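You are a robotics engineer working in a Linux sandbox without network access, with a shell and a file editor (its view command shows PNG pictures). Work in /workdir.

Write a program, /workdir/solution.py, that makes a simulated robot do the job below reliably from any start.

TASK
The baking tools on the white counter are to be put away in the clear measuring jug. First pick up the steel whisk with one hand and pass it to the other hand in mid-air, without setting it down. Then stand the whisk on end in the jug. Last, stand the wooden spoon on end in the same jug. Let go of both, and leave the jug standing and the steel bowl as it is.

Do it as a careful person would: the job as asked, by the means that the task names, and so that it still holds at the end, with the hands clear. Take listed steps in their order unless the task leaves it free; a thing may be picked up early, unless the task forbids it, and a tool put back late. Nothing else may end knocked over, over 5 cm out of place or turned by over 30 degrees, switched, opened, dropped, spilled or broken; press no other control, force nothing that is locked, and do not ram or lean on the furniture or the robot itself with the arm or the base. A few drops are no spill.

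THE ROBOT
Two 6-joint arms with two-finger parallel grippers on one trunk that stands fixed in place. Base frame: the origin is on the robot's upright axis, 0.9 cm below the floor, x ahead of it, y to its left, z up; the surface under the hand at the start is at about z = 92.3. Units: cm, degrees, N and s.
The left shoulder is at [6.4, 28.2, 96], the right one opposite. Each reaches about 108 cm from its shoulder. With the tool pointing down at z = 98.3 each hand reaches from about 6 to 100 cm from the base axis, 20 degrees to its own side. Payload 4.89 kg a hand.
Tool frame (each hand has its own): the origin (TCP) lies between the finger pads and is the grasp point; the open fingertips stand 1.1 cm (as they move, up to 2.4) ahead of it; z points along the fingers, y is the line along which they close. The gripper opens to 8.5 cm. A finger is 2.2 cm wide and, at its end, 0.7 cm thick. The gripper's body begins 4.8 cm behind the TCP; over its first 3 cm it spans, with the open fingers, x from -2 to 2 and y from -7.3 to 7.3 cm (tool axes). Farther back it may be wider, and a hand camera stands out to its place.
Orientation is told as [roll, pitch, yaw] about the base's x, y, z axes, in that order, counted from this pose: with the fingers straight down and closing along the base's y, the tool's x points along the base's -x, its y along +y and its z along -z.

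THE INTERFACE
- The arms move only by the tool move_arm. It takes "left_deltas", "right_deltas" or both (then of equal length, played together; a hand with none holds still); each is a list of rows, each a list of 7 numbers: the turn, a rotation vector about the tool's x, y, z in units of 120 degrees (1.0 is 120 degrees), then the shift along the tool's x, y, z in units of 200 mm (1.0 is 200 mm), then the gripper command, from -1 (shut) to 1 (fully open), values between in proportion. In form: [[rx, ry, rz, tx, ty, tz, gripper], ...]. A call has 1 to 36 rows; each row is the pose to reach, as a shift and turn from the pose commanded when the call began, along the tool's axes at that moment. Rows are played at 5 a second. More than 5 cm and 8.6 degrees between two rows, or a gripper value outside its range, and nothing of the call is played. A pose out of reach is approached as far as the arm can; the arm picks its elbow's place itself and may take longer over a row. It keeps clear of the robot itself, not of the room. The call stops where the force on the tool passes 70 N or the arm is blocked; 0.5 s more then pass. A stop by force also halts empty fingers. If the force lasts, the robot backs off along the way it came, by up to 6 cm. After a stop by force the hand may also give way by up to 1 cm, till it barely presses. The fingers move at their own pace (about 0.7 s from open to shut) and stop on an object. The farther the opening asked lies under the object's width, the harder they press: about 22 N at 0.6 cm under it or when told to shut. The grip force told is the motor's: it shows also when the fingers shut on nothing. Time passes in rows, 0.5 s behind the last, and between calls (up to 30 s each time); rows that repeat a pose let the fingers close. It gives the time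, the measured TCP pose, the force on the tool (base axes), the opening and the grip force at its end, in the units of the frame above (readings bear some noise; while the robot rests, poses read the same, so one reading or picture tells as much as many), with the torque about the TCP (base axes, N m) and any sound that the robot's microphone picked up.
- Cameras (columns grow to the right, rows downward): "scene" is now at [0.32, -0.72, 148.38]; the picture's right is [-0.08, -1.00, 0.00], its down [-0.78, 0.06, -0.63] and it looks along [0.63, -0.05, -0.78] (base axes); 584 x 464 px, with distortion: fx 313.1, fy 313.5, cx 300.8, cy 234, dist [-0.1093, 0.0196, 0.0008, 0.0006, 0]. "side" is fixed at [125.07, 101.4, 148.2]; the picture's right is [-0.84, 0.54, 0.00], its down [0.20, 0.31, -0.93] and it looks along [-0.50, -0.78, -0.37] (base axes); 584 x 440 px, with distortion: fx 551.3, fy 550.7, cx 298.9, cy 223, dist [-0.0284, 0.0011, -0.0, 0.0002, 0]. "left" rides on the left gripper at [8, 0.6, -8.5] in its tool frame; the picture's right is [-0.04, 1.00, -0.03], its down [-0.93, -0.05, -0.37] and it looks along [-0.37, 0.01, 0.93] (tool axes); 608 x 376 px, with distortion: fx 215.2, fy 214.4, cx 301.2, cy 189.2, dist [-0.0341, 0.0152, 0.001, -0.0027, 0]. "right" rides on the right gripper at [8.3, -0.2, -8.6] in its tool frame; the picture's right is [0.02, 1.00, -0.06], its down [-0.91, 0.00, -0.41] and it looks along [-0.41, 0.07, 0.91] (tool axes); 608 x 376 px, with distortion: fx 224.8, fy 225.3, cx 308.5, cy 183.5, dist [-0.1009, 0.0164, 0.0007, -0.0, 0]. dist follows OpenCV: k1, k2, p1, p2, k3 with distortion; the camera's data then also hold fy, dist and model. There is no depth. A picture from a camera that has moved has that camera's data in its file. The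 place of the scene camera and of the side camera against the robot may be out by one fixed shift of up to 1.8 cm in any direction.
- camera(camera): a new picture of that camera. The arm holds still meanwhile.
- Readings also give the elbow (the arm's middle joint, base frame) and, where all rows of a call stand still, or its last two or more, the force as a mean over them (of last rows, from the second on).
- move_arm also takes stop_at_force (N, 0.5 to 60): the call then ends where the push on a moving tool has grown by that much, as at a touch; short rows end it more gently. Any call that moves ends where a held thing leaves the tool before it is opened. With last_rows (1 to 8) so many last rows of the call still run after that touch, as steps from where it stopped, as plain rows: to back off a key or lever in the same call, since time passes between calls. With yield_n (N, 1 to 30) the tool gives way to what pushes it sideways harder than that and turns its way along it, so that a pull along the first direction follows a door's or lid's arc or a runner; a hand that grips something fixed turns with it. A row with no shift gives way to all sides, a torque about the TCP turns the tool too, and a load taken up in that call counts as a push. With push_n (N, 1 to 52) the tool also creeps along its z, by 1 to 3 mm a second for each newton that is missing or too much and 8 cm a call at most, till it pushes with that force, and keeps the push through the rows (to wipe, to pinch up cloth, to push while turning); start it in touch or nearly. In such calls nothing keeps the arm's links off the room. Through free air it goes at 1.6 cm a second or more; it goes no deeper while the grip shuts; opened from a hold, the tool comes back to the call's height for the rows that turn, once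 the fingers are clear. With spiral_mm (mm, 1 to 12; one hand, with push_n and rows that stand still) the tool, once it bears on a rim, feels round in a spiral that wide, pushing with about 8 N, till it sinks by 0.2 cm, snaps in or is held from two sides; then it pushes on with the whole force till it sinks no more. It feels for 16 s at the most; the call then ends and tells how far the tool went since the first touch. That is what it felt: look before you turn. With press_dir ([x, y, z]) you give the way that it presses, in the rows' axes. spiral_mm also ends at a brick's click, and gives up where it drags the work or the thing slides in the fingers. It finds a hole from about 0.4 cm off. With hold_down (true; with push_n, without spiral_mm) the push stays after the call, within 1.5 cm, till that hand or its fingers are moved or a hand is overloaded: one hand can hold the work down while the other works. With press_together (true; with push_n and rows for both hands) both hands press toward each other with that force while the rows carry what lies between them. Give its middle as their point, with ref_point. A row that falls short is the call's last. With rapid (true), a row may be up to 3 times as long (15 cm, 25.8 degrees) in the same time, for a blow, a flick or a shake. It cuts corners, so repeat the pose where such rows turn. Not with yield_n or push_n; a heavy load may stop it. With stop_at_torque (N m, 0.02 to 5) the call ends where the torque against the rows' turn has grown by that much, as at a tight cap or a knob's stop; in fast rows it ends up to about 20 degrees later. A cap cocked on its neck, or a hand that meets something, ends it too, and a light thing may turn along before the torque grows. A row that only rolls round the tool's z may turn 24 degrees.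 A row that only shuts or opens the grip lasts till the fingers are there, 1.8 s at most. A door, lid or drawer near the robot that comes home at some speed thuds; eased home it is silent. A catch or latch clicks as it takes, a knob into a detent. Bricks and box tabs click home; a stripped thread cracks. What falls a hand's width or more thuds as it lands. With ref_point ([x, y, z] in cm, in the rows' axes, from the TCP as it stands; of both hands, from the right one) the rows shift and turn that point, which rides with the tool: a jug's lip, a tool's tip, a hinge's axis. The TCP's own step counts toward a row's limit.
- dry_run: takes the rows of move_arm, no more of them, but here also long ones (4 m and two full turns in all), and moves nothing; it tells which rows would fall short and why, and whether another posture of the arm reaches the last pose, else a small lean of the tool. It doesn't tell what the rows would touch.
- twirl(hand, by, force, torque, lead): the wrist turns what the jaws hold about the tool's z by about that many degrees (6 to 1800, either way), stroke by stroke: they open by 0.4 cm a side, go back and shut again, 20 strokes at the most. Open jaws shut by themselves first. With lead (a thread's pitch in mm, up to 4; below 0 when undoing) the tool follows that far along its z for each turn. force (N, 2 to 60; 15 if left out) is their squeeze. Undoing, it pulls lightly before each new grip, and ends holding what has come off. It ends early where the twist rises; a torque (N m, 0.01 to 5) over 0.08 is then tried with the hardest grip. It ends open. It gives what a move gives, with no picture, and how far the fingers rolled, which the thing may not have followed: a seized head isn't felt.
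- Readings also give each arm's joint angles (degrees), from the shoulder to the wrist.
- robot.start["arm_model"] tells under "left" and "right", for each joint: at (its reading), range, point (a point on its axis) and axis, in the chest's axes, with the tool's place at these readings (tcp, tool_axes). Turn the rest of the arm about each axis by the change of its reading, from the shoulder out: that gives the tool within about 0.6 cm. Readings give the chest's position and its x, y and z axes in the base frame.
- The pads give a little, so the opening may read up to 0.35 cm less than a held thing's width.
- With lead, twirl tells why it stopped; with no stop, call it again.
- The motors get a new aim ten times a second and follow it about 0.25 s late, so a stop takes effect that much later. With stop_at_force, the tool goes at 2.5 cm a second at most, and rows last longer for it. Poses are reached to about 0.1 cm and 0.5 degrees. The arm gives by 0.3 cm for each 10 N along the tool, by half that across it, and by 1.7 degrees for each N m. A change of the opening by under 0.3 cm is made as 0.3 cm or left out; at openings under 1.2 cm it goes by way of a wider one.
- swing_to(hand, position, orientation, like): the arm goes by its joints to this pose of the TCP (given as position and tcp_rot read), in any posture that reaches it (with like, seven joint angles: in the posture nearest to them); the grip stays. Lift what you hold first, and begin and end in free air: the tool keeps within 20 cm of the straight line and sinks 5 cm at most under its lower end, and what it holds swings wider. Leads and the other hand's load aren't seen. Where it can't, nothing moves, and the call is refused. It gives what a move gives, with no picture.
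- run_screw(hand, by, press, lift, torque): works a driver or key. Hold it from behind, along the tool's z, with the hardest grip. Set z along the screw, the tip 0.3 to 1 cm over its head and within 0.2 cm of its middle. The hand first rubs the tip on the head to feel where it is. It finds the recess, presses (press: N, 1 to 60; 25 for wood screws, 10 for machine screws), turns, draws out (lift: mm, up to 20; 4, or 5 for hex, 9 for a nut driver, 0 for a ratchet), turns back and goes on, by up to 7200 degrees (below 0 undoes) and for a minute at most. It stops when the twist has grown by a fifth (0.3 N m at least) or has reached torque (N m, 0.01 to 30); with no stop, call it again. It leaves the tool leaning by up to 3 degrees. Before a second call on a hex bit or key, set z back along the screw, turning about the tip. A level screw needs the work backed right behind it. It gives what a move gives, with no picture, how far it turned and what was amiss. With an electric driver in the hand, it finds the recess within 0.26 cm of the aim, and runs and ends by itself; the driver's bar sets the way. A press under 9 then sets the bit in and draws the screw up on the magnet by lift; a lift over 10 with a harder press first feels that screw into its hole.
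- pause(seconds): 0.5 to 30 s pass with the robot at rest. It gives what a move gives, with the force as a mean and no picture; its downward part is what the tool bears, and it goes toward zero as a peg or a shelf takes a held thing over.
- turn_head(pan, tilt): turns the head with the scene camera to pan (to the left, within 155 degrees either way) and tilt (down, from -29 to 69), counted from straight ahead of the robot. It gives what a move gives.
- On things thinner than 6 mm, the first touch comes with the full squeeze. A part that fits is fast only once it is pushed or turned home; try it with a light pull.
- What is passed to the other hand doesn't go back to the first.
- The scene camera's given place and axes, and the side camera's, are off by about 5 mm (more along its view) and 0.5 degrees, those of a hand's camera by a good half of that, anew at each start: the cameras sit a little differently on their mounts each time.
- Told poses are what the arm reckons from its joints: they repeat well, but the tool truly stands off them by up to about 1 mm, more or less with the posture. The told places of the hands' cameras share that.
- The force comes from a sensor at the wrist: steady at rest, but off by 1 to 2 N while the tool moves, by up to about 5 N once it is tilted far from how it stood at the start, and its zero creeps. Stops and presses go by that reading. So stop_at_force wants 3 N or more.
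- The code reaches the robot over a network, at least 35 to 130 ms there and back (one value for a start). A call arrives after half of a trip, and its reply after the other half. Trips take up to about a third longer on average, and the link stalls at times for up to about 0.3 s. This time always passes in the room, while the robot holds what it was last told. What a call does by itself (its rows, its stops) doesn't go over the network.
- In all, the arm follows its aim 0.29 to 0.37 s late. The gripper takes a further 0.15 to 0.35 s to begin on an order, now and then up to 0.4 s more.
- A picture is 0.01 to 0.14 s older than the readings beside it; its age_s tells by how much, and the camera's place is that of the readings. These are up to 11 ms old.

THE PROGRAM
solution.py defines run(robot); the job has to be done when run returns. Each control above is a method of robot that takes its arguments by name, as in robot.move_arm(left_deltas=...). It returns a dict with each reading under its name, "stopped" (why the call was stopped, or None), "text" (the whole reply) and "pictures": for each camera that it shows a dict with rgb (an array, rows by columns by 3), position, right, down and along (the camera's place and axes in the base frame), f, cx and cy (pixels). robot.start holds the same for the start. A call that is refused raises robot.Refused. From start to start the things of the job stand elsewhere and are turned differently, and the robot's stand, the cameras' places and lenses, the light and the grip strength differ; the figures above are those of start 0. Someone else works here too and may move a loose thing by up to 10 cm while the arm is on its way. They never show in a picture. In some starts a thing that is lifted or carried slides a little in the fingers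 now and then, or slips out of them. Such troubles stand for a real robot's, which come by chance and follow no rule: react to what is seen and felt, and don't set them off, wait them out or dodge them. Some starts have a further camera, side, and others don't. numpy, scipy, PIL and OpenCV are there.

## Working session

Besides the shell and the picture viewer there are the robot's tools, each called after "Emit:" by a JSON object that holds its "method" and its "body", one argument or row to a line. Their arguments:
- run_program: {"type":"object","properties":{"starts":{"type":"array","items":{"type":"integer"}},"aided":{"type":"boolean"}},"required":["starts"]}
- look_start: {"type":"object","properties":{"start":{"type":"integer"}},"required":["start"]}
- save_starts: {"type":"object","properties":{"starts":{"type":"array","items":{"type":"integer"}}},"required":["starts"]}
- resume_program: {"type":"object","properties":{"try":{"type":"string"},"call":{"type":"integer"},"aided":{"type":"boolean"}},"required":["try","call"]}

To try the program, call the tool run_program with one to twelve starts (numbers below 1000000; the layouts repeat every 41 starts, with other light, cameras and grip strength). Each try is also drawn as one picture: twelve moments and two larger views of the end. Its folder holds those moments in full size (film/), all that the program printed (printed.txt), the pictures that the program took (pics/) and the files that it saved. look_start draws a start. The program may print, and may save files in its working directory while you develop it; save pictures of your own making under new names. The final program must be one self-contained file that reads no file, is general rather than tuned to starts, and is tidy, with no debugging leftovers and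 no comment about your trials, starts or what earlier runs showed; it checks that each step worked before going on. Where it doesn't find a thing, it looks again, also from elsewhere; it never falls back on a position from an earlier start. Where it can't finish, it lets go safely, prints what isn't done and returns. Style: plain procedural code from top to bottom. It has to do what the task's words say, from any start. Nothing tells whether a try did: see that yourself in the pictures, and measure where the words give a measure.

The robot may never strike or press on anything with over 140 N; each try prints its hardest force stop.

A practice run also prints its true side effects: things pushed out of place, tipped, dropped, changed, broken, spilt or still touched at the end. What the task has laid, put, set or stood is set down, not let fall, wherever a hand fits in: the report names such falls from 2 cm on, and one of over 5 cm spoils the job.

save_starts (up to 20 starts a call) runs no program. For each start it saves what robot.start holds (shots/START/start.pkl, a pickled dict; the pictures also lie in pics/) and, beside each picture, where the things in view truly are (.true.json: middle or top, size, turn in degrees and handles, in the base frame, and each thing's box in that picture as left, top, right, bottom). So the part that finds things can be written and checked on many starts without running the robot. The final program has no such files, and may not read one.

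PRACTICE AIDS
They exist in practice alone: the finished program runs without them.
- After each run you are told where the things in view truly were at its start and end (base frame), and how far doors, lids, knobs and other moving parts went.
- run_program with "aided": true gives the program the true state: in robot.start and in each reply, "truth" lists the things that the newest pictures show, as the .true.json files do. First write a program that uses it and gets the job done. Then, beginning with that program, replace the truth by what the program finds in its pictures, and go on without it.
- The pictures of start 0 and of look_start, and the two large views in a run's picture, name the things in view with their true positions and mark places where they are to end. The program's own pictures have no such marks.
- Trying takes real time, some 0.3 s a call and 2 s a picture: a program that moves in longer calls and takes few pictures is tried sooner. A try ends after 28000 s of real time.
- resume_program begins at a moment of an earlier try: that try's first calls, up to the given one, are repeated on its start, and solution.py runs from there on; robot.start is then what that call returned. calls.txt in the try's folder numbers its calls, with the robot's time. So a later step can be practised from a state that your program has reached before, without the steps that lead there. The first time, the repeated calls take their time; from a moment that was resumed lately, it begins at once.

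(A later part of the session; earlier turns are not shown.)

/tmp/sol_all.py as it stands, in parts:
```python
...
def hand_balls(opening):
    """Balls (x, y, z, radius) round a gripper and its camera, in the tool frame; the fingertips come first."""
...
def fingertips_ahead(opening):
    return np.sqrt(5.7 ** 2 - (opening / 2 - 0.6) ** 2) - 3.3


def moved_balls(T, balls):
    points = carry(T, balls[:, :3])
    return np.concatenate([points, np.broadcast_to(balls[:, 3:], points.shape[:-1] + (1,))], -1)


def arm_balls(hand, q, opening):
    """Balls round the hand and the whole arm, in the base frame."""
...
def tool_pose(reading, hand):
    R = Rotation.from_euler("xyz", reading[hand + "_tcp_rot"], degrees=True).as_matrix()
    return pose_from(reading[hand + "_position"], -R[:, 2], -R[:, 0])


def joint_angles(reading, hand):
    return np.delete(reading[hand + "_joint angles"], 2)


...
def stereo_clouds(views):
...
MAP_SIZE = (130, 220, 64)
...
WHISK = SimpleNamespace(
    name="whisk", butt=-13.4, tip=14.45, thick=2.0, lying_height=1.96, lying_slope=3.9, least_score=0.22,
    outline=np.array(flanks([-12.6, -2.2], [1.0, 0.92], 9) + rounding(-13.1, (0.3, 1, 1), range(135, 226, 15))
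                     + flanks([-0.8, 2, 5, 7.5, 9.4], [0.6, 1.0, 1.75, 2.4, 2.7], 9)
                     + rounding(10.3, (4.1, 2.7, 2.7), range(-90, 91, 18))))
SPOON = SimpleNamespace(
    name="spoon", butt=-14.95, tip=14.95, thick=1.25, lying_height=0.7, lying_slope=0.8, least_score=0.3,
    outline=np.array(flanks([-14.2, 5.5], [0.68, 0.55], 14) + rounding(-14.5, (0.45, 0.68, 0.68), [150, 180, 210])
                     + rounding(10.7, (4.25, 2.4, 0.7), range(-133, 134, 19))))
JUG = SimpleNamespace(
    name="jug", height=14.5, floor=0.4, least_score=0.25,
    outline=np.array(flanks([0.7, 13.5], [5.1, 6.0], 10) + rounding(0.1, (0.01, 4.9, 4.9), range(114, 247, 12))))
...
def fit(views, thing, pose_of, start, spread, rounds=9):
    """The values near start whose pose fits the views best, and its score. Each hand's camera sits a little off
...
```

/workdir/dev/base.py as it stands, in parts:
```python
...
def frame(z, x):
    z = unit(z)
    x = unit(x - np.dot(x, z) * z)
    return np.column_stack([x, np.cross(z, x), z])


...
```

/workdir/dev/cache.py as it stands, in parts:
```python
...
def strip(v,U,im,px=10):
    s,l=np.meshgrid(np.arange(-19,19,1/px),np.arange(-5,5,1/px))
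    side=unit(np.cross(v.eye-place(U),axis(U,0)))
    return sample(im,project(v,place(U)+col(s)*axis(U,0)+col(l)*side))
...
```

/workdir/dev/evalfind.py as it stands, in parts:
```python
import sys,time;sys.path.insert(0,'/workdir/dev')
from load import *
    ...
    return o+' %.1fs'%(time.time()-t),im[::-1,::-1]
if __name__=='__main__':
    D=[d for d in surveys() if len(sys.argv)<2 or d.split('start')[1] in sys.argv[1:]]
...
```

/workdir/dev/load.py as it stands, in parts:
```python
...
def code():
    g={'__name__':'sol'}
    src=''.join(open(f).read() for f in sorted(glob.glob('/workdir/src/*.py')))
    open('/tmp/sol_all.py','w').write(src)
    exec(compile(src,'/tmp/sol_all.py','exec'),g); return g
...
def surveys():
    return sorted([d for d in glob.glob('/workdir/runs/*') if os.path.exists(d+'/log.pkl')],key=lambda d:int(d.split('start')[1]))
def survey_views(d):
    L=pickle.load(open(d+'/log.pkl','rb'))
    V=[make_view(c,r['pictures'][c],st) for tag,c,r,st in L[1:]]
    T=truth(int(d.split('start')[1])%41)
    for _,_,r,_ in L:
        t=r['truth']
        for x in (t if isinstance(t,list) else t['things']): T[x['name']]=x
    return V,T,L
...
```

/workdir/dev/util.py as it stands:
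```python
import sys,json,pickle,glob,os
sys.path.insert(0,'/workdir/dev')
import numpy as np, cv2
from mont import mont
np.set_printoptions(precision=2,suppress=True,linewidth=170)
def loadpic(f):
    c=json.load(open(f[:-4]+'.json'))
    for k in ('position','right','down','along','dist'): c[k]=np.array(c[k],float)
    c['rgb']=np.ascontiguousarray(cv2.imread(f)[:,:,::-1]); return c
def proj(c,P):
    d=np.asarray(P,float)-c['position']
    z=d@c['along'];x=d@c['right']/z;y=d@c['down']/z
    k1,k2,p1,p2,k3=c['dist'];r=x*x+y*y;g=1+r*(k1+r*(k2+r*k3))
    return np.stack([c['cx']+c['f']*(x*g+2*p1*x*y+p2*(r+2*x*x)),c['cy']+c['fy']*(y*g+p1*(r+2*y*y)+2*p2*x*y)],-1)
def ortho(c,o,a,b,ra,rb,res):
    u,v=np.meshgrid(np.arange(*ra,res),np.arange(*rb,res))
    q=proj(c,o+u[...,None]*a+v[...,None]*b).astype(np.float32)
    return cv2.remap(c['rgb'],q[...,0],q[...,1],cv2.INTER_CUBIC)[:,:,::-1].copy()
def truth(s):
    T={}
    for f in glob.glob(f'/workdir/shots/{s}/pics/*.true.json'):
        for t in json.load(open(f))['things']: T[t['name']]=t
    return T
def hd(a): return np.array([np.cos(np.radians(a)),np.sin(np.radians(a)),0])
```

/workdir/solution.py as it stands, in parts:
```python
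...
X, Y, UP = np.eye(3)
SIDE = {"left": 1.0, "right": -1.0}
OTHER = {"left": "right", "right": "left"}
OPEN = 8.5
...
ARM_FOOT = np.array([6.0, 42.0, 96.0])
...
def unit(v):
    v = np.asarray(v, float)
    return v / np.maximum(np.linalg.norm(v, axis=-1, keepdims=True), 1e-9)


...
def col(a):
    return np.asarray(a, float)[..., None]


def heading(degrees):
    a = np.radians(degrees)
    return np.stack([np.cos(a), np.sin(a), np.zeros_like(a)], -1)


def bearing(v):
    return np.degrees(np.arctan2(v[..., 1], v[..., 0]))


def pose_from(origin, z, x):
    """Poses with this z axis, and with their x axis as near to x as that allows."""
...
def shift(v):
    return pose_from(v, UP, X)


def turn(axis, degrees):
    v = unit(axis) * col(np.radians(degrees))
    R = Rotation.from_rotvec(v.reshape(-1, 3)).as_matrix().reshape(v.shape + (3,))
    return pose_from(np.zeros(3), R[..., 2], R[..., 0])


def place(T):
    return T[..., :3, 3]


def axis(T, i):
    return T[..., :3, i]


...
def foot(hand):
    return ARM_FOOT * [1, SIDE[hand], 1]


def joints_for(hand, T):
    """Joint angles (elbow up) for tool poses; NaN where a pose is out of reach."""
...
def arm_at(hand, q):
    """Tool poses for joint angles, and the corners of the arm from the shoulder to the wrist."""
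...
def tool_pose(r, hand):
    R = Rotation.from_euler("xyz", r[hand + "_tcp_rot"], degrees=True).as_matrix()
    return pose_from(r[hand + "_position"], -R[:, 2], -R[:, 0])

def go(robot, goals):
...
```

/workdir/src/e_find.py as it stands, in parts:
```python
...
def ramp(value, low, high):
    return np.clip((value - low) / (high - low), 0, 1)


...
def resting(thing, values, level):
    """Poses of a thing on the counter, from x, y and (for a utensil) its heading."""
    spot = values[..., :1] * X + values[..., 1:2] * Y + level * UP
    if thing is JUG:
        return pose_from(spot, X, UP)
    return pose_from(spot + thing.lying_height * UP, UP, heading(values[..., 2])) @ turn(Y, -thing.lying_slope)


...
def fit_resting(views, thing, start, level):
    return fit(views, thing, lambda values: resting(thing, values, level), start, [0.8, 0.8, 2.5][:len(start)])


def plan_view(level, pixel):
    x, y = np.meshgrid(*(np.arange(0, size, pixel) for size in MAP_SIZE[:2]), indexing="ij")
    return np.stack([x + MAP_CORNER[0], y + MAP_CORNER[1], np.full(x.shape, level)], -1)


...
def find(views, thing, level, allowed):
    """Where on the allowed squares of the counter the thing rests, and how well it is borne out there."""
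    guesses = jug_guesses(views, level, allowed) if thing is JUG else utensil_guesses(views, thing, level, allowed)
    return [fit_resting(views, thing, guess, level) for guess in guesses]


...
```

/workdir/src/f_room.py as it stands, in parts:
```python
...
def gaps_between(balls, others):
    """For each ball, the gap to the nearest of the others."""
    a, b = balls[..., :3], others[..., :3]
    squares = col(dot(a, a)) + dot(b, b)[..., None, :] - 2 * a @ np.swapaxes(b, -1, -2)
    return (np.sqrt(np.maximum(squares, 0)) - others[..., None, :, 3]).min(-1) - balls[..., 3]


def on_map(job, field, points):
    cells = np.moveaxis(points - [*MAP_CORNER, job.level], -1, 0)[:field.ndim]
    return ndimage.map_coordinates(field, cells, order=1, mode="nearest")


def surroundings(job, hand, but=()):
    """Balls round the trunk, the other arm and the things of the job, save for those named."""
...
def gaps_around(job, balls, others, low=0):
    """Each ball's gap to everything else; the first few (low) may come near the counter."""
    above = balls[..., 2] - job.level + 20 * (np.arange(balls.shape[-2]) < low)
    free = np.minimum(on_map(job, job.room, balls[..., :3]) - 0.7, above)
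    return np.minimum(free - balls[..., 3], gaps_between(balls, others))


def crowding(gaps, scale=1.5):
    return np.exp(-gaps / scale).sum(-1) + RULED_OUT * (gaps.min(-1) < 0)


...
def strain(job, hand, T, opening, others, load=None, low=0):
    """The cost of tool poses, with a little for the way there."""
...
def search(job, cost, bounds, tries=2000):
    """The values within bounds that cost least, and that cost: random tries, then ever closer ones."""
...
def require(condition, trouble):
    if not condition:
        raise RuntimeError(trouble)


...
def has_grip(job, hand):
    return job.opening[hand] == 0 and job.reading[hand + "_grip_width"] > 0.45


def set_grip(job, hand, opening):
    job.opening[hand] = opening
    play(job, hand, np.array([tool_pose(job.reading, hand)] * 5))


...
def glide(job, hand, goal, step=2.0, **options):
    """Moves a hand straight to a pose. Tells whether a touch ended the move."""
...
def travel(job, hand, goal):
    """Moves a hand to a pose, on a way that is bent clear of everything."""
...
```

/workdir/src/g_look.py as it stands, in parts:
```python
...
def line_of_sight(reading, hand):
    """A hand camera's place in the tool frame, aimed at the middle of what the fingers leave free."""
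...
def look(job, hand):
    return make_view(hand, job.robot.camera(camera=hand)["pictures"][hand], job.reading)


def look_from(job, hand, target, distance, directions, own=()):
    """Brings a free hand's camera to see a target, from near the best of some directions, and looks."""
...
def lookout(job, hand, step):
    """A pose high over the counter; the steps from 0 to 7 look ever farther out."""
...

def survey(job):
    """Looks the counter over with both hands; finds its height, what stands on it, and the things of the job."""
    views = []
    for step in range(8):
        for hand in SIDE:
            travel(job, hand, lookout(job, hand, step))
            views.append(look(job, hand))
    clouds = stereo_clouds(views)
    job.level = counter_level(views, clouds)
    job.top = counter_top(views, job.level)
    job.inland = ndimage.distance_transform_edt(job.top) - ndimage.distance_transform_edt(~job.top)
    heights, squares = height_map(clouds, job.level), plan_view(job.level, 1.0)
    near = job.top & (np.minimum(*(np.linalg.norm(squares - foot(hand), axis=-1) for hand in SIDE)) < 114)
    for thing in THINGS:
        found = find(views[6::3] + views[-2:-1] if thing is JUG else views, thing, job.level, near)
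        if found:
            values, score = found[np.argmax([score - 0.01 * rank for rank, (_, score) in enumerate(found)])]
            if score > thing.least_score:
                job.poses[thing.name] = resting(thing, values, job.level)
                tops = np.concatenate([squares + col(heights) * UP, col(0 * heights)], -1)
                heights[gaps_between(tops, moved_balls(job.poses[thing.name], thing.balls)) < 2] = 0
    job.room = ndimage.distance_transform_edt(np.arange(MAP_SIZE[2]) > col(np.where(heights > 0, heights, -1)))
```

```bash
cd /workdir && cat >> src/g_look.py <<'E'


def confirm(job, thing, views):
    """Tells whether the views show a resting thing about where it was last seen, and corrects its pose."""
    T = job.poses[thing.name]
    start = place(T)[:2] if thing is JUG else [*place(T)[:2], bearing(axis(T, 0))]
    values, score = fit_resting(views, thing, start, job.level)
    if score > thing.least_score:
        job.poses[thing.name] = resting(thing, values, job.level)
    return score > thing.least_score


def seek(job, thing):
    """Looks for a thing from several sides round its last place, and then all over the counter."""
    if thing.name in job.poses:
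        spot = place(job.poses.pop(thing.name)) * [1, 1, 0] + job.level * UP
        free = sorted((hand for hand in SIDE if hand != job.holder), key=lambda hand: np.linalg.norm(foot(hand) - spot))
        back = bearing(foot(free[0]) - spot)
        views = [look_from(job, free[0], spot + 3 * UP, 48, [heading(back + aside) + 1.5 * UP]) for aside in (-35, 35)]
        near = job.top & (np.linalg.norm(plan_view(job.level, 1.0) - spot, axis=-1) < 30)
        values, score = max(find(views, thing, job.level, near), key=lambda found: found[1], default=(None, 0))
        if score > thing.least_score + 0.1:
            job.poses[thing.name] = resting(thing, values, job.level)
    if thing.name not in job.poses and job.holder is None:
        survey(job)
    require(thing.name in job.poses, "the %s is not to be seen" % thing.name)


def check_hold(job, views):
    """Corrects the held utensil's pose for any sliding between the pads. Tells whether it was seen."""
    tool = tool_pose(job.reading, job.holder)

    def pose_of(values):
        slid = shift(values[..., :1] * X + values[..., 1:2] * UP) @ turn(Y, values[..., 2])
        return tool @ slid @ job.hold @ turn(X, values[..., 3])

    values, score = fit(views, job.utensil, pose_of, [0, 0, 0, 0], [0.7, 0.7, 4, 8 * (job.utensil is SPOON)])
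    if score > job.utensil.least_score:
        job.hold = np.linalg.inv(tool) @ pose_of(values)
    return score > job.utensil.least_score
E
cat > src/h_plan.py <<'E'


# ---------------------------------------------------------------- choosing grips and poses

def raised(hand, T, height):
    """A pose higher up; far out it also comes nearer, to stay in reach."""
    back = (foot(hand) - place(T)) * [1, 1, 0]
    return shift(height * (UP + 0.5 * col(ramp(np.linalg.norm(back, axis=-1), 78, 90)) * unit(back))) @ T


def fingertip_height(T, opening):
    """The height of the lowest corner of the fingertips."""
    return place(T)[..., 2] - np.abs(T[..., 2, :3]) @ [1.1, opening / 2 + 0.7, fingertips_ahead(opening)]


def with_fingertips_at(T, opening, height):
    return T @ shift(col((height - fingertip_height(T, opening)) / T[..., 2, 2]) * UP)


def picking_pose(job, thing, values):
    """Tool poses that grip a lying utensil, from: where along it, the tilt along it, the tilt across it,
    and whether the camera is toward its head (over 0) or not."""
    T = job.poses[thing.name]
    along = unit(axis(T, 0) * [1, 1, 0])
    tilts = np.tan(np.radians(values[..., 1:3]))
    z = tilts[..., :1] * along + tilts[..., 1:] * np.cross(UP, along) - UP
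    tool = pose_from(place(T) + values[..., :1] * axis(T, 0), z, np.where(values[..., 3:] > 0, along, -along))
    return with_fingertips_at(tool, thing.thick, job.level + 0.1)


def picking_bounds(thing):
    return [thing.shaft, (-45, 45), (-20, 20), (-1, 1)]


def picking_cost(job, hand, thing, values):
    T, opening = picking_pose(job, thing, values), thing.thick + 3
    others = surroundings(job, hand, but=(OTHER[hand], thing.name))
    awkward = (values[:, 1] / 45) ** 2 + (values[:, 2] / (8 * thing.thick)) ** 2 + 0.8 * (values[:, 3] <= 0)
    return awkward + strain(job, hand, T, opening, others, low=4) + strain(job, hand, raised(hand, T, 12), opening, others)


def taking_pose(thing, end, slant, side):
    """The pose, in a utensil's frame, of a tool that holds it by one end. With end 1 the head points away
    from the hand, with -1 the handle."""
    z = end * heading(np.where(side > 0, slant, -slant))
    return pose_from((thing.shaft[0] if end > 0 else 11.0) * X, z, end * X)


def pose_in_jug(job, thing, end, values):
    """Poses of a utensil that stands in the jug, from: the bearing it leans to, how far its foot stands back
    and aside, its spin, and how far from the middle it passes the rim."""
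    centre, lean, aside = place(job.poses["jug"]), heading(values[..., 0]), heading(values[..., 0] + 90)
    lowest = thing.balls[np.argmax(end * thing.balls[:, 0])]
    base = centre - values[..., 1:2] * lean + values[..., 2:3] * aside + (JUG.floor + lowest[3]) * UP
    down = base - (centre + values[..., 4:5] * lean + JUG.height * UP)
    return pose_from(base, np.cross(down, aside), end * down) @ turn(X, values[..., 3]) @ shift(-lowest[:3])


def way_out(job, T, end, slant):
    """The shift that takes a standing utensil clear of the rim: straight up, or with slant 1 along itself."""
    out = unit((1 - slant) * UP - slant * end * axis(T, 0))
    return out / out[..., 2:] * (JUG.height + 2.5)


def wall_gaps(job, balls):
    """The gaps between the jug's wall and balls in or over it."""
    offset = balls[..., :3] - place(job.poses["jug"])
    inside = np.interp(offset[..., 2], [0, JUG.height], [JUG.floor_radius, JUG.rim_radius])
    inside = inside - np.hypot(offset[..., 0], offset[..., 1])
    above = offset[..., 2] - JUG.height
    return np.where(above > 0, np.hypot(inside, above), inside) - balls[..., 3]


STANDING_BOUNDS = [(-200, 200), (-1, 4), (-3.5, 3.5), (-200, 200), (3.6, 4.0), (0, 1)]


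def standing_cost(job, hand, thing, end, holds, values):
    """The cost of ways to stand a utensil in the jug; values as for pose_in_jug, and the slant of the way in."""
    T = pose_in_jug(job, thing, end, values)
    out, tool = way_out(job, T, end, values[:, 5:]), T @ np.linalg.inv(holds)
    others = surroundings(job, hand, but=(OTHER[hand], thing.name, "jug"))
    load = moved_balls(shift(out) @ T, thing.balls)
    cost = strain(job, hand, shift(out) @ tool, thing.thick, TRUNK, load)
    good = cost < RULED_OUT
    T, out, tool = T[good], out[good], tool[good]
    passing = moved_balls(shift(col(np.linspace(0, 1, 8)) * out[:, None]) @ T[:, None], thing.balls)
    gaps = np.stack([wall_gaps(job, passing), gaps_between(passing, others)], -1).min(-2)
    cost[good] += np.exp(-gaps / 0.5).max(1).sum(-1) * 3 + np.exp(-gaps / 0.7).mean(1).sum(-1) * 3
    cost[good] += strain(job, hand, tool, thing.thick + 3, others) + 0.4 * np.abs(values[good, 1] - FOOT_BACK[thing.name])
    return cost


FOOT_BACK = {"whisk": 1.0, "spoon": 2.0}
ENDS = {"whisk": [1], "spoon": [1, -1]}


def plan_directly(job, hand, thing):
    """The best way for one hand to pick a utensil up and stand it in the jug."""
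    def cost(values):
        holds = np.linalg.inv(picking_pose(job, thing, values[:, :4])) @ job.poses[thing.name]
        return picking_cost(job, hand, thing, values[:, :4]) + standing_cost(job, hand, thing, 1, holds, values[:, 4:])

    bounds = [(thing.shaft[0], thing.shaft[0] + 3), (0, 45)] + picking_bounds(thing)[2:]
    values, least = search(job, cost, bounds + STANDING_BOUNDS, 6000)
    return SimpleNamespace(cost=least, hand=hand, picking=values[:4], end=1, slant=None)


def plan_passing(job, hand, thing, end):
    """The best way for one hand to pick a utensil up and for the other to take it and stand it in the jug."""
    def standing(values):
        holds = np.linalg.inv(taking_pose(thing, end, values[:, 0], 1))
        return standing_cost(job, OTHER[hand], thing, end, holds, values[:, 1:]) + ((values[:, 0] - 35) / 40) ** 2

    def picking(values):
        giver = np.linalg.inv(job.poses[thing.name]) @ picking_pose(job, thing, values)
        taker = moved_balls(taking_pose(thing, end, slant, 1), hand_balls(thing.thick + 4))
        apart = gaps_between(moved_balls(giver, hand_balls(thing.thick + 2)), taker)
        return picking_cost(job, hand, thing, values) + crowding(apart) + (values[:, 0] / 15) ** 2

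    (slant, *_), first = search(job, standing, [(30, 65)] + STANDING_BOUNDS, 4000)
    values, second = search(job, picking, picking_bounds(thing), 1500 if first < RULED_OUT else 12)
    return SimpleNamespace(cost=first + second + PASS_COST, hand=hand, picking=values, end=end, slant=slant)


PASS_COST = 0.5


def plan_for(job, thing):
    if thing is WHISK and job.taker:
        plans = [plan_directly(job, job.taker, thing)]
    else:
        plans = [plan_passing(job, hand, thing, end) for hand in SIDE for end in ENDS[thing.name]]
        plans += [plan_directly(job, hand, thing) for hand in SIDE if thing is SPOON]
    return min(plans, key=lambda plan: plan.cost)


def plan_meeting(job, plan):
    """Where the hands meet: the giver's pose, and the taker's in the utensil's frame. It is low over the counter,
    where a utensil that slips out comes to no harm."""
    thing, giver, taker = job.utensil, job.holder, OTHER[job.holder]
    others = surroundings(job, giver, but=(taker,))

    def poses(values):
        T = turn(UP, job.ahead) @ shift(values[:, :3] + job.level * UP) @ turn(UP, values[:, 3] + 90 - 90 * plan.end)
        T = T @ turn(Y, plan.end * values[:, 4]) @ turn(X, values[:, 5])
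        return T, T @ np.linalg.inv(job.hold), taking_pose(thing, plan.end, plan.slant, values[:, 6])

    def cost(values):
        T, giving, taking = poses(values)
        ready = T @ taking @ shift(-9 * UP)
        q = [joints_for(hand, pose) for hand, pose in ((giver, giving), (taker, T @ taking), (taker, ready),
                                                       (giver, giving @ shift(-9 * UP)))]
        good = ~np.isnan(sum(q)[:, 0])
        T, load = T[good], moved_balls(T[good], thing.balls)
        below = load[..., :3] * [1, 1, 0] + (job.level + 3) * UP
        costs = np.full(len(values), 1e6)
        costs[good] = (strain(job, giver, giving[good], thing.thick + 2, others, load)
                       + strain(job, taker, T @ taking[good], thing.thick + 4, others)
                       + strain(job, taker, ready[good], thing.thick + 4, others)
                       + crowding(gaps_between(arm_balls(giver, q[0][good], thing.thick + 2),
                                               arm_balls(taker, q[1][good], thing.thick + 4)))
                       + 3 * ramp(on_map(job, job.inland, below), 15, -5).mean(-1)
                       + 2 * ramp(on_map(job, job.room, below), 8, 0).max(-1) + values[good, 2] / 15)
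        return costs

    bounds = [(40, 90), (-40, 40), (7, 50), (-150, 150), (-10, 70), (-80, 80), (-1, 1)]
    values, least = search(job, cost, bounds, 5000)
    require(least < RULED_OUT, "there is no room for the hands to meet")
    return [T[0] for T in poses(values[None])[1:]]
E
cat > src/i_act.py <<'E'


# ---------------------------------------------------------------- the steps of the job

def park(job, hand):
    swing = -15 - SIDE[hand] * job.ahead * 0.6
    q = np.array([swing, -8, 72, 64, 90, 0])
    if np.abs(q - joint_angles(job.reading, hand)).max() > 3:
        travel(job, hand, arm_at(hand, q)[0])


def take_hold(job, hand, T):
    """Notes that a hand holds the utensil, which was at T before the pads drew it between them."""
    hold = np.linalg.inv(tool_pose(job.reading, hand)) @ T
    along = unit(axis(hold, 0) * [1, 0, 1])
    job.holder, job.hold = hand, pose_from(place(hold) * [1, 0, 1], np.cross(along, axis(hold, 1)), along)


def held_pose(job):
    return tool_pose(job.reading, job.holder) @ job.hold


def pick_up(job, thing, plan):
    """Picks a utensil off the counter. Tells whether it was still there."""
    hand, wide = plan.hand, thing.thick + 3
    park(job, OTHER[hand])
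    job.opening[hand] = OPEN
    travel(job, hand, raised(hand, picking_pose(job, thing, plan.picking), 12))
    if not confirm(job, thing, [look(job, hand)]):
        return False
    grip = picking_pose(job, thing, plan.picking)
    job.opening[hand] = wide
    glide(job, hand, with_fingertips_at(grip, wide, job.level + 6))
    if not glide(job, hand, with_fingertips_at(grip, wide, job.level + 0.7), stop_at_force=5):
        glide(job, hand, with_fingertips_at(grip, wide, job.level - 1.0), 0.15, stop_at_force=4)
    surface = fingertip_height(tool_pose(job.reading, hand), wide)
    if surface < job.level + 0.9:
        glide(job, hand, with_fingertips_at(grip, wide, surface + 0.3))
        set_grip(job, hand, thing.thick + 0.6)
        glide(job, hand, with_fingertips_at(grip, thing.thick, surface + 0.12))
        set_grip(job, hand, 0)
    if abs(job.reading[hand + "_grip_width"] - thing.thick + 0.1) < 0.5:
        take_hold(job, hand, job.poses.pop(thing.name))
    else:
        set_grip(job, hand, OPEN)
    glide(job, hand, raised(hand, grip, 10))
    return job.holder == hand


def pass_over(job, plan):
    """Passes the held utensil to the other hand, in the air."""
    thing, giver, taker = job.utensil, job.holder, OTHER[job.holder]
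    giving, taking = plan_meeting(job, plan)
    travel(job, giver, giving)
    job.opening[taker] = thing.thick + 4
    travel(job, taker, held_pose(job) @ taking @ shift(-9 * UP))
    check_hold(job, [look(job, hand) for hand in SIDE])
    glide(job, taker, held_pose(job) @ taking, stop_at_force=6)
    set_grip(job, taker, 0)
    require(has_grip(job, taker), "the other hand missed it")
    take_hold(job, taker, held_pose(job))
    set_grip(job, giver, thing.thick + 3)
    if thing is WHISK:
        job.taker = taker
    glide(job, giver, tool_pose(job.reading, giver) @ shift(-9 * UP))


def stand_in_jug(job, end):
    """Lowers the held utensil to the jug's floor, leans it on the rim and lets go."""
    thing, hand = job.utensil, job.holder
    park(job, OTHER[hand])
    for _ in range(5):
        values, least = search(job, lambda v: standing_cost(job, hand, thing, end, job.hold, v), STANDING_BOUNDS, 5000)
        require(least < RULED_OUT, "there is no way into the jug")
        T = pose_in_jug(job, thing, end, values)
        out = way_out(job, T, end, values[5])
        travel(job, hand, shift(out) @ T @ np.linalg.inv(job.hold))
        across = unit(axis(tool_pose(job.reading, hand), 1) * [1, 1, 0])
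        views = [look_from(job, OTHER[hand], place(job.poses["jug"]) + JUG.height * UP, 38,
                           [across + UP, UP - across], own=("jug", thing.name)), look(job, hand)]
        check_hold(job, views)
        if not confirm(job, JUG, views):
            seek(job, JUG)
        T = pose_in_jug(job, thing, end, values)
        tool = T @ np.linalg.inv(job.hold)
        if np.linalg.norm(place(tool) + out - job.reading[hand + "_position"]) < 3:
            break
    glide(job, hand, shift(out) @ tool)
    if not glide(job, hand, shift(0.08 * out) @ tool, stop_at_force=4):
        glide(job, hand, shift(-1.5 * UP) @ tool, 0.15, stop_at_force=3)
    height = place(held_pose(job))[2] - place(T)[2]
    print("height", height)
    job.poses[thing.name], job.holder = held_pose(job), None
    set_grip(job, hand, thing.thick + 0.8)
    set_grip(job, hand, thing.thick + 3)
    glide(job, hand, tool_pose(job.reading, hand) @ shift(-8 * UP), 1.0)
E
cat > src/j_run.py <<'E'


def run(robot):
    start = robot.start
    job = SimpleNamespace(
        robot=robot, reading=start, random=np.random.default_rng(0), opening={hand: OPEN for hand in SIDE},
        sight={hand: line_of_sight(start, hand) for hand in SIDE},
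        ahead=(bearing(np.add(start["left_position"], start["right_position"])) + start["head pan, tilt"][0]) / 2,
        level=min(start[hand + "_position"][2] for hand in SIDE) - 8, room=np.full(MAP_SIZE, 50.0),
        poses={}, utensil=None, holder=None, hold=None, taker=None)
    for hand in SIDE:
        T = tool_pose(job.reading, hand)
        glide(job, hand, raised(hand, T, max(ARM_FOOT[2] + 33 - place(T)[2], 1)), 4.0)
    survey(job)
    for thing in (WHISK, SPOON):
        job.utensil = thing
        for _ in range(3):
            plan = plan_for(job, thing)
            require(plan.cost < RULED_OUT, "it is out of reach")
            if pick_up(job, thing, plan):
                break
            seek(job, thing)
        if plan.slant:
            pass_over(job, plan)
        hand = job.holder
        stand_in_jug(job, plan.end)
        look(job, OTHER[hand])
        spot = place(job.poses["jug"]) + 12 * UP
        look_from(job, hand, spot, 35, [unit(foot(hand) - spot) + 1.3 * UP], own=("jug", "whisk", "spoon"))
    for hand in SIDE:
        park(job, hand)
E
cat > dev/z_dev.py <<'E'


# ================================================================ DEV ONLY
import pickle, signal, time, traceback, copy, sys
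np.set_printoptions(precision=2, suppress=True, linewidth=200)
LOG, CUR = [], {}
def _t(): return "[%.0f c%d cpu%.0f]" % (CUR.get("t", 0), CUR.get("n", 0), time.process_time())
def _things(r):
    t = r.get("truth") or []
    return {x["name"]: x for x in (t if isinstance(t, list) else t["things"])}
class Spy:
    def __init__(s, robot): s.r = robot; s.start = robot.start; s.Refused = robot.Refused; CUR["r"] = robot.start
    def move_arm(s, **k):
        r = s.r.move_arm(**k); CUR.update(r=r, t=r["time_s"], n=CUR.get("n", 0) + 1)
        h = "left" if "left_deltas" in k else "right"
        who = [f.name for f in traceback.extract_stack() if f.name not in ("w", "play", "move_arm")][-2:]
        if "survey" not in who:
            print(_t(), h[0], "/".join(who), len(k[h + "_deltas"]), np.array(r[h + "_position"]), "F", np.array(r[h + "_ft_force"]), "M", np.array(r[h + "_moment"]), "w", r["left_grip_width"], r["right_grip_width"], r["stopped"] or "", [l for l in r["text"].split("\n") if l.split(":")[0] not in s.start and l.strip()] or "")
        return r
    def camera(s, camera):
        r = s.r.camera(camera=camera); CUR["n"] = CUR.get("n", 0) + 1
        who = [f.name for f in traceback.extract_stack() if f.name in ("survey", "seek", "pick_up", "pass_over", "stand_in_jug", "check_jug", "draw_nearer", "aim_at_jug")]
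        j = CUR["job"]
        LOG.append(dict(who=who, cam=camera, pic=r["pictures"][camera], truth=_things(r), reading={k: v for k, v in CUR["r"].items() if k != "pictures"}, n=CUR["n"],
                        job=copy.deepcopy(dict(poses=j.poses, level=j.level, holder=j.holder, hold=j.hold, utensil=j.utensil and j.utensil.name))))
        CUR.setdefault("truth", {}).update(_things(r))
        return r
    def __getattr__(s, k): return getattr(s.r, k)
def _true(name):
    t = CUR.get("truth", {}).get({"spoon": "wooden spoon"}.get(name, name))
    if not t: return None
    if name == "jug": return np.array(t["top"]) - 0.4 * UP, UP
    c, h = np.array(t["centre"]), np.array(t["handles"][0])
    return c, unit(c - h), h, t["tilt"]
def _cmp(name, T):
    t = _true(name)
    if t is None: return "%s at %s" % (name, place(T))
    if name == "jug": return "jug at %s err %s" % (place(T), place(T) - t[0])
    s = -8.0 if name == "whisk" else -6.0
    return "%s at %s dir %s handle-err(own) %s centre-err(own) %s" % (name, place(T), axis(T, 0), T[:3, :3].T @ (place(T) + s * axis(T, 0) - t[2]), T[:3, :3].T @ (place(T) - t[0]))
def _wrap(name, before=None, after=None):
    f = globals().get(name)
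    if f is None: return
    def w(*a, **k):
        if a and hasattr(a[0], "robot"): CUR["job"] = a[0]
        if before: before(*a, **k)
        r = f(*a, **k)
        if after: after(r, *a, **k)
        return r
    globals()[name] = w
def _save_job(j):
    d = {k: v for k, v in vars(j).items() if k not in ("robot", "room", "utensil", "views")}; d["heights_"] = (j.room == 0).sum(-1).astype(np.uint8)
    pickle.dump(d, open("job.pkl", "wb"))
_wrap("park"); _wrap("glide"); _wrap("look")
_wrap("travel", after=lambda r, j, h, g: np.abs(joints_for(h, g) - joint_angles(j.reading, h)).max() > 1.5 and print("  TRAVEL OFF", joints_for(h, g), joint_angles(j.reading, h)))
_wrap("survey", after=lambda r, j: (print(_t(), "survey level %.2f" % j.level, *["\n   " + _cmp(n, T) for n, T in j.poses.items()]), _save_job(j)))
_wrap("fit", after=lambda r, v, th, *a, **k: "find" not in [f.name for f in traceback.extract_stack()] and print("   fit", th.name, r[0], "%.2f" % r[1]))
_wrap("confirm", after=lambda r, j, th, v: print(_t(), "confirm", r, _cmp(th.name, j.poses[th.name])))
_wrap("seek", before=lambda j, th: print(_t(), "SEEK", th.name), after=lambda r, j, th: print(_t(), "seek", _cmp(th.name, j.poses[th.name])))
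_wrap("check_hold", before=lambda j, v: print(_t(), "hold before", _cmp(j.utensil.name, held_pose(j))), after=lambda r, j, v: print(_t(), "hold after ", r, _cmp(j.utensil.name, held_pose(j))))
_wrap("plan_for", after=lambda r, j, th: print(_t(), "plan", th.name, r))
_wrap("search", after=lambda r, j, c, b, *a: (lambda who: who in ("plan_meeting", "stand_in_jug", "look_from", "aim_at_jug") and print("   search", who, r[0], "%.2f" % r[1]))(traceback.extract_stack()[-3].name))
_run = run
def _alarm(*a): raise SystemExit("WATCHDOG")
def run(robot):
    try: signal.signal(signal.SIGALRM, _alarm); signal.alarm(2400)
    except Exception as e: print("no watchdog", e)
    try: _run(Spy(robot))
    except BaseException: print("CRASH", traceback.format_exc()[-900:])
    pickle.dump(LOG, open("dev.pkl", "wb"))
E
cat > dev/build.sh <<'E'
#!/bin/bash
# build.sh [dev|final] [extra]
cd /workdir; cat src/*.py > solution.py
if [ "$1" != final ]; then cat dev/z_dev.py >> solution.py; [ -n "$2" ] && echo -e "$2" >> solution.py; fi
python3 -c "import ast;ast.parse(open('solution.py').read())" && wc -l solution.py
E
chmod +x dev/build.sh; dev/build.sh dev
```

```text
1190 solution.py
```

```bash
cd /workdir && python3 - <<'E'
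s=open('src/g_look.py').read()
a=s.index('def survey(job):');b=s.index('    clouds = stereo_clouds(views)');c=s.index('def confirm(')
head=s[a:b]
s=s[:a]+'def chart(job, views):\n    """Finds the counter\'s height and extent, what stands on it, and the things of the job."""\n'+s[b:c]+'''def survey(job):
    views = []
    for step in range(8):
        for hand in SIDE:
            travel(job, hand, lookout(job, hand, step))
            views.append(look(job, hand))
    chart(job, views)


'''+s[c:]
open('src/g_look.py','w').write(s)
E
mkdir -p data/jobs; cat > dev/mkjobs.py <<'E'
import sys;sys.path.insert(0,'/workdir/dev')
from evalfind import *
def one(d):
    s=int(d.split('start')[1]);V,T,L=survey_views(d);V=[v for v in V if v.name!='scene']
    job=SimpleNamespace(poses={});chart(job,V)
    D=dict(level=job.level,top=job.top,inland=job.inland,poses=job.poses,heights_=(job.room==0).sum(-1).astype(np.uint8),start=L[0][2],truth=T)
    pickle.dump(D,open('/workdir/data/jobs/%d.pkl'%(s%41),'wb'))
    return s,[np.round(np.linalg.norm(place(job.poses[n])[:2]-np.array(T[m].get('centre') or T[m]['top'])[:2]),1).item() if n in job.poses else None for n,m in (('whisk','whisk'),('spoon','wooden spoon'),('jug','jug'))]
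if __name__=='__main__':
    with Pool(2) as p: print(p.map(one,surveys()))
E
OMP_NUM_THREADS=1 python3 dev/mkjobs.py; ls data/jobs | tr '\n' ' '
cat > dev/fake.py <<'E'
import sys,time,traceback,io,contextlib;sys.path.insert(0,'/workdir/dev')
from load import *
from multiprocessing import Pool
class Fake:
    class Refused(Exception): pass
    def __init__(s,D): s.start=D['start'];s.r=dict(D['start']);s.D=D;s.rows=0;s.calls=0;s.worst=(99,'')
    def move_arm(s,left_deltas=None,right_deltas=None,**o):
        h='left' if left_deltas else 'right';R=np.array(left_deltas or right_deltas);r=dict(s.r);T0=tool_pose(r,h);last=T0;r['stopped']=None;j=s.job
        assert len(R)<=36 and np.isfinite(R).all()
        who=[f.name for f in traceback.extract_stack()][-5:-2]
        for row in R:
            T=T0@shift(row[3:6]*20)@turn(row[:3],np.linalg.norm(row[:3])*120);d=np.linalg.inv(last)@T
            assert np.linalg.norm(place(d))<5 and np.degrees(Rotation.from_matrix(d[:3,:3]).magnitude())<8.6,'row too long'
            q=joints_for(h,T)
            if np.isnan(q).any(): print('UNREACH',who);break
            last=T;s.rows+=1
            r[h+'_position']=place(T).tolist();r[h+'_tcp_rot']=Rotation.from_matrix(T[:3,:3]@np.diag([-1,1,-1])).as_euler('xyz',degrees=True).tolist();r[h+'_joint angles']=np.insert(q,2,0).tolist()
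            if hasattr(j,'top'):
                g=gaps_around(j,arm_balls(h,q,r[h+'_grip_width']),surroundings(j,h,but=(j.utensil.name,)),4)
                if g.min()<s.worst[0]: s.worst=(round(g.min().item(),1),int(g.argmin()),who[-2:])
            if o.get('stop_at_force') and (fingertip_height(T,r[h+'_grip_width'])<s.D['level'] or j.holder==h and (lambda b:(b[:,2]-b[:,3]).min())(moved_balls(T@j.hold,j.utensil.balls))<s.D['level']+0.4): r['stopped']='touch';break
        w=(R[-1,6]+1)*4.25;r[h+'_grip_width']=w if w>0.1 else j.utensil.thick-0.1
        s.r=r;s.calls+=1;return r
def sim(a):
    n,seed=a;D=pickle.load(open('/workdir/data/jobs/%d.pkl'%n,'rb'));g=code();rob=Fake(D);out=io.StringIO();t=time.process_time()
    room=ndimage.distance_transform_edt(np.arange(64)>=col(D['heights_']))
    if seed:
        rs=np.random.default_rng(seed*100+n)
        for th in THINGS:
            for _ in range(50):
                T=shift(heading(rs.uniform(0,360))*rs.uniform(4,10))@D['poses'][th.name];b=moved_balls(T,th.balls);J=SimpleNamespace(level=D['level'])
                if (on_map(J,room,b[:,:3])-b[:,3]).min()>2 and on_map(J,D['inland'],place(T)[None])[0]>5 and all(gaps_between(b,moved_balls(D['poses'][o.name],o.balls)).min()>2 for o in THINGS if o is not th): D['poses'][th.name]=T;break
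    def chart(job,views): job.level=D['level'];job.top=D['top'];job.inland=D['inland'];job.poses=dict(D['poses']);job.room=room
    def wrap(name,fmt):
        f=g[name]
        def w(*a,**k):
            rob.job=a[0];r=f(*a,**k)
            if fmt: print(fmt(r,*a),end=' ')
            return r
        g[name]=w
    g.update(chart=chart,look=lambda *a:None,confirm=lambda *a:True,check_hold=lambda *a:True,seen_in_jug=lambda *a:True)
    wrap('play',None);wrap('plan_for',lambda p,j,th:'\n   %s %s e%d sl%s %s c%.1f'%(th.name[0],p.hand[0],p.end,p.slant and round(p.slant),p.picking.round(0),p.cost))
    wrap('search',lambda r,*a:(lambda w:'%s%s c%.1f'%(w[5],r[0].round(0 if w=='plan_meeting' else 1).tolist(),r[1]) if w in('plan_meeting','stand_in_jug','aim_at_jug') else '')(traceback.extract_stack()[-3].name))
    with contextlib.redirect_stdout(out):
        try: g['run'](rob)
        except Exception as e: print('\nFAIL',traceback.format_exc()[-600:] if not isinstance(e,RuntimeError) else (e,[f.name for f in traceback.extract_tb(e.__traceback__)][2:]))
    import re
    return '%d/%d rows %d calls %d cpu %.0f worst %s'%(n,seed,rob.rows,rob.calls,time.process_time()-t,rob.worst)+re.sub(r'\.0\b|,','',re.sub(' +',' ',out.getvalue()))
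if __name__=='__main__':
    seed=int(sys.argv[1]);N=[int(x) for x in sys.argv[2:]] or sorted(int(os.path.basename(f)[:-4]) for f in glob.glob('/workdir/data/jobs/*'))
    with Pool(2) as p:
        for o in p.imap(sim,[(n,seed) for n in N]): print(o,flush=True)
E
OMP_NUM_THREADS=1 timeout 250 python3 dev/fake.py 0 0 1 2 5
```

```text
[(41, [0.5, 0.2, 0.3]), (42, [0.6, 0.1, 0.2]), (43, [1.1, 0.7, 0.5]), (44, [0.1, 0.3, 0.4]), (45, [0.6, 0.2, 0.7]), (46, [0.2, 0.3, 0.3]), (47, [0.2, 0.2, 0.1]), (48, [0.6, 0.2, 0.3]), (49, [0.8, 0.4, 0.3]), (50, [0.0, 0.3, 0.3]), (51, [0.3, 0.2, 0.3]), (52, [0.5, 0.0, 0.4]), (53, [0.6, 0.3, 0.1]), (54, [0.2, 0.2, 0.3]), (55, [0.3, 0.1, 0.3]), (56, [0.4, 0.4, 0.5]), (57, [0.4, 0.2, 0.4]), (58, [0.5, 0.2, 0.1]), (59, [0.6, 0.6, 0.6]), (60, [0.5, 0.1, 0.4]), (61, [0.5, 0.3, 0.1]), (62, [0.2, 0.1, 0.2]), (63, [0.6, 0.3, 0.2]), (65, [1.2, 0.1, 0.3]), (66, [0.5, 0.4, 0.2]), (67, [0.4, 0.3, 0.1]), (68, [0.7, 0.3, 0.2]), (69, [0.6, 0.1, 0.4]), (70, [0.6, 0.3, 0.3]), (71, [0.5, 0.3, 0.3]), (73, [0.4, 0.1, 0.3]), (74, [0.3, 0.2, 0.4]), (75, [0.3, 0.2, 0.2]), (77, [0.5, 0.2, 0.2]), (79, [0.1, 0.5, 0.6]), (80, [0.9, 0.4, 0.3]), (83, [0.7, 0.2, 0.4])]
0.pkl 1.pkl 10.pkl 11.pkl 12.pkl 13.pkl 14.pkl 15.pkl 16.pkl 17.pkl 18.pkl 19.pkl 2.pkl 20.pkl 21.pkl 22.pkl 24.pkl 25.pkl 26.pkl 27.pkl 28.pkl 29.pkl 3.pkl 30.pkl 32.pkl 33.pkl 34.pkl 36.pkl 38.pkl 39.pkl 4.pkl 5.pkl 6.pkl 7.pkl 8.pkl 9.pkl 0/0 rows 526 calls 67 cpu 5 worst (-0.8, 11, ['set_grip', 'w']) 
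 w r e1 sl34 [-3. 8. -4. 1.] c3.4 m[67 9 18 -144 59 -9 1] c2.9 _[106.1 1 0.1 -134.3 3.6 0.2] c0.8 height -0.14222222222221603
 
 s l e1 slNone [-10. 0. 11. 1.] c17.4 UNREACH ['pick_up' 'glide' 'w']
_[-45.3 -1 3.5 121.5 4 0.2] c10.2 height -0.14222222222220182
 
1/0 rows 590 calls 73 cpu 5 worst (0.3, 17, ['travel', 'w']) 
 w r e1 sl46 [-5. 6. 2. 1.] c4.4 m[71 -3 18 -117 63 8 0] c3.3 _[136.2 1 0 -100.1 3.6 0.3] c1 height -0.1422222222222871
 
 s r e-1 sl54 [-1. 4. 1. -0.] c18.2 m[69 -7 15 -126 37 22 1] c2.5 _[175.7 -1 -3.5 64.1 4 1] c27.4 height -0.14222222222224445
 
2/0 rows 597 calls 73 cpu 4 worst (-0.9, 3, ['set_grip', 'w']) 
 w r e1 sl35 [-9. -5. 3. -1.] c11.3 m[64 -13 17 -73 53 -11 0] c6.2 _[126.2 1 -0.1 -152.8 3.6 0.2] c1.1 height -0.1422222222222871
 
 s r e-1 sl51 [-13. 27. -19. 1.] c18.9 m[64 -14 12 -86 21 41 1] c2.4 _[-183.2 -1 3.5 136 4 0.1] c11.9 height -0.14222222222220182
 
5/0 rows 599 calls 75 cpu 6 worst (2.0, 17, ['glide', 'w']) 
 w r e1 sl34 [-3. 1. 2. 0.] c3.6 m[57 -3 12 -129 20 -52 0] c2.2 _[90.5 1 -0.1 180 3.6 0.2] c0.9 height -0.1422222222221876
 
 s r e-1 sl46 [-7. 13. -1. 1.] c11 m[60 -1 10 -128 10 55 1] c1.7 _[-142.2 -1 -3.5 17 3.9 0.2] c9.1 height -0.14222222222221603
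 
```

```bash
cd /workdir && dev/build.sh dev
```

```text
1194 solution.py
```

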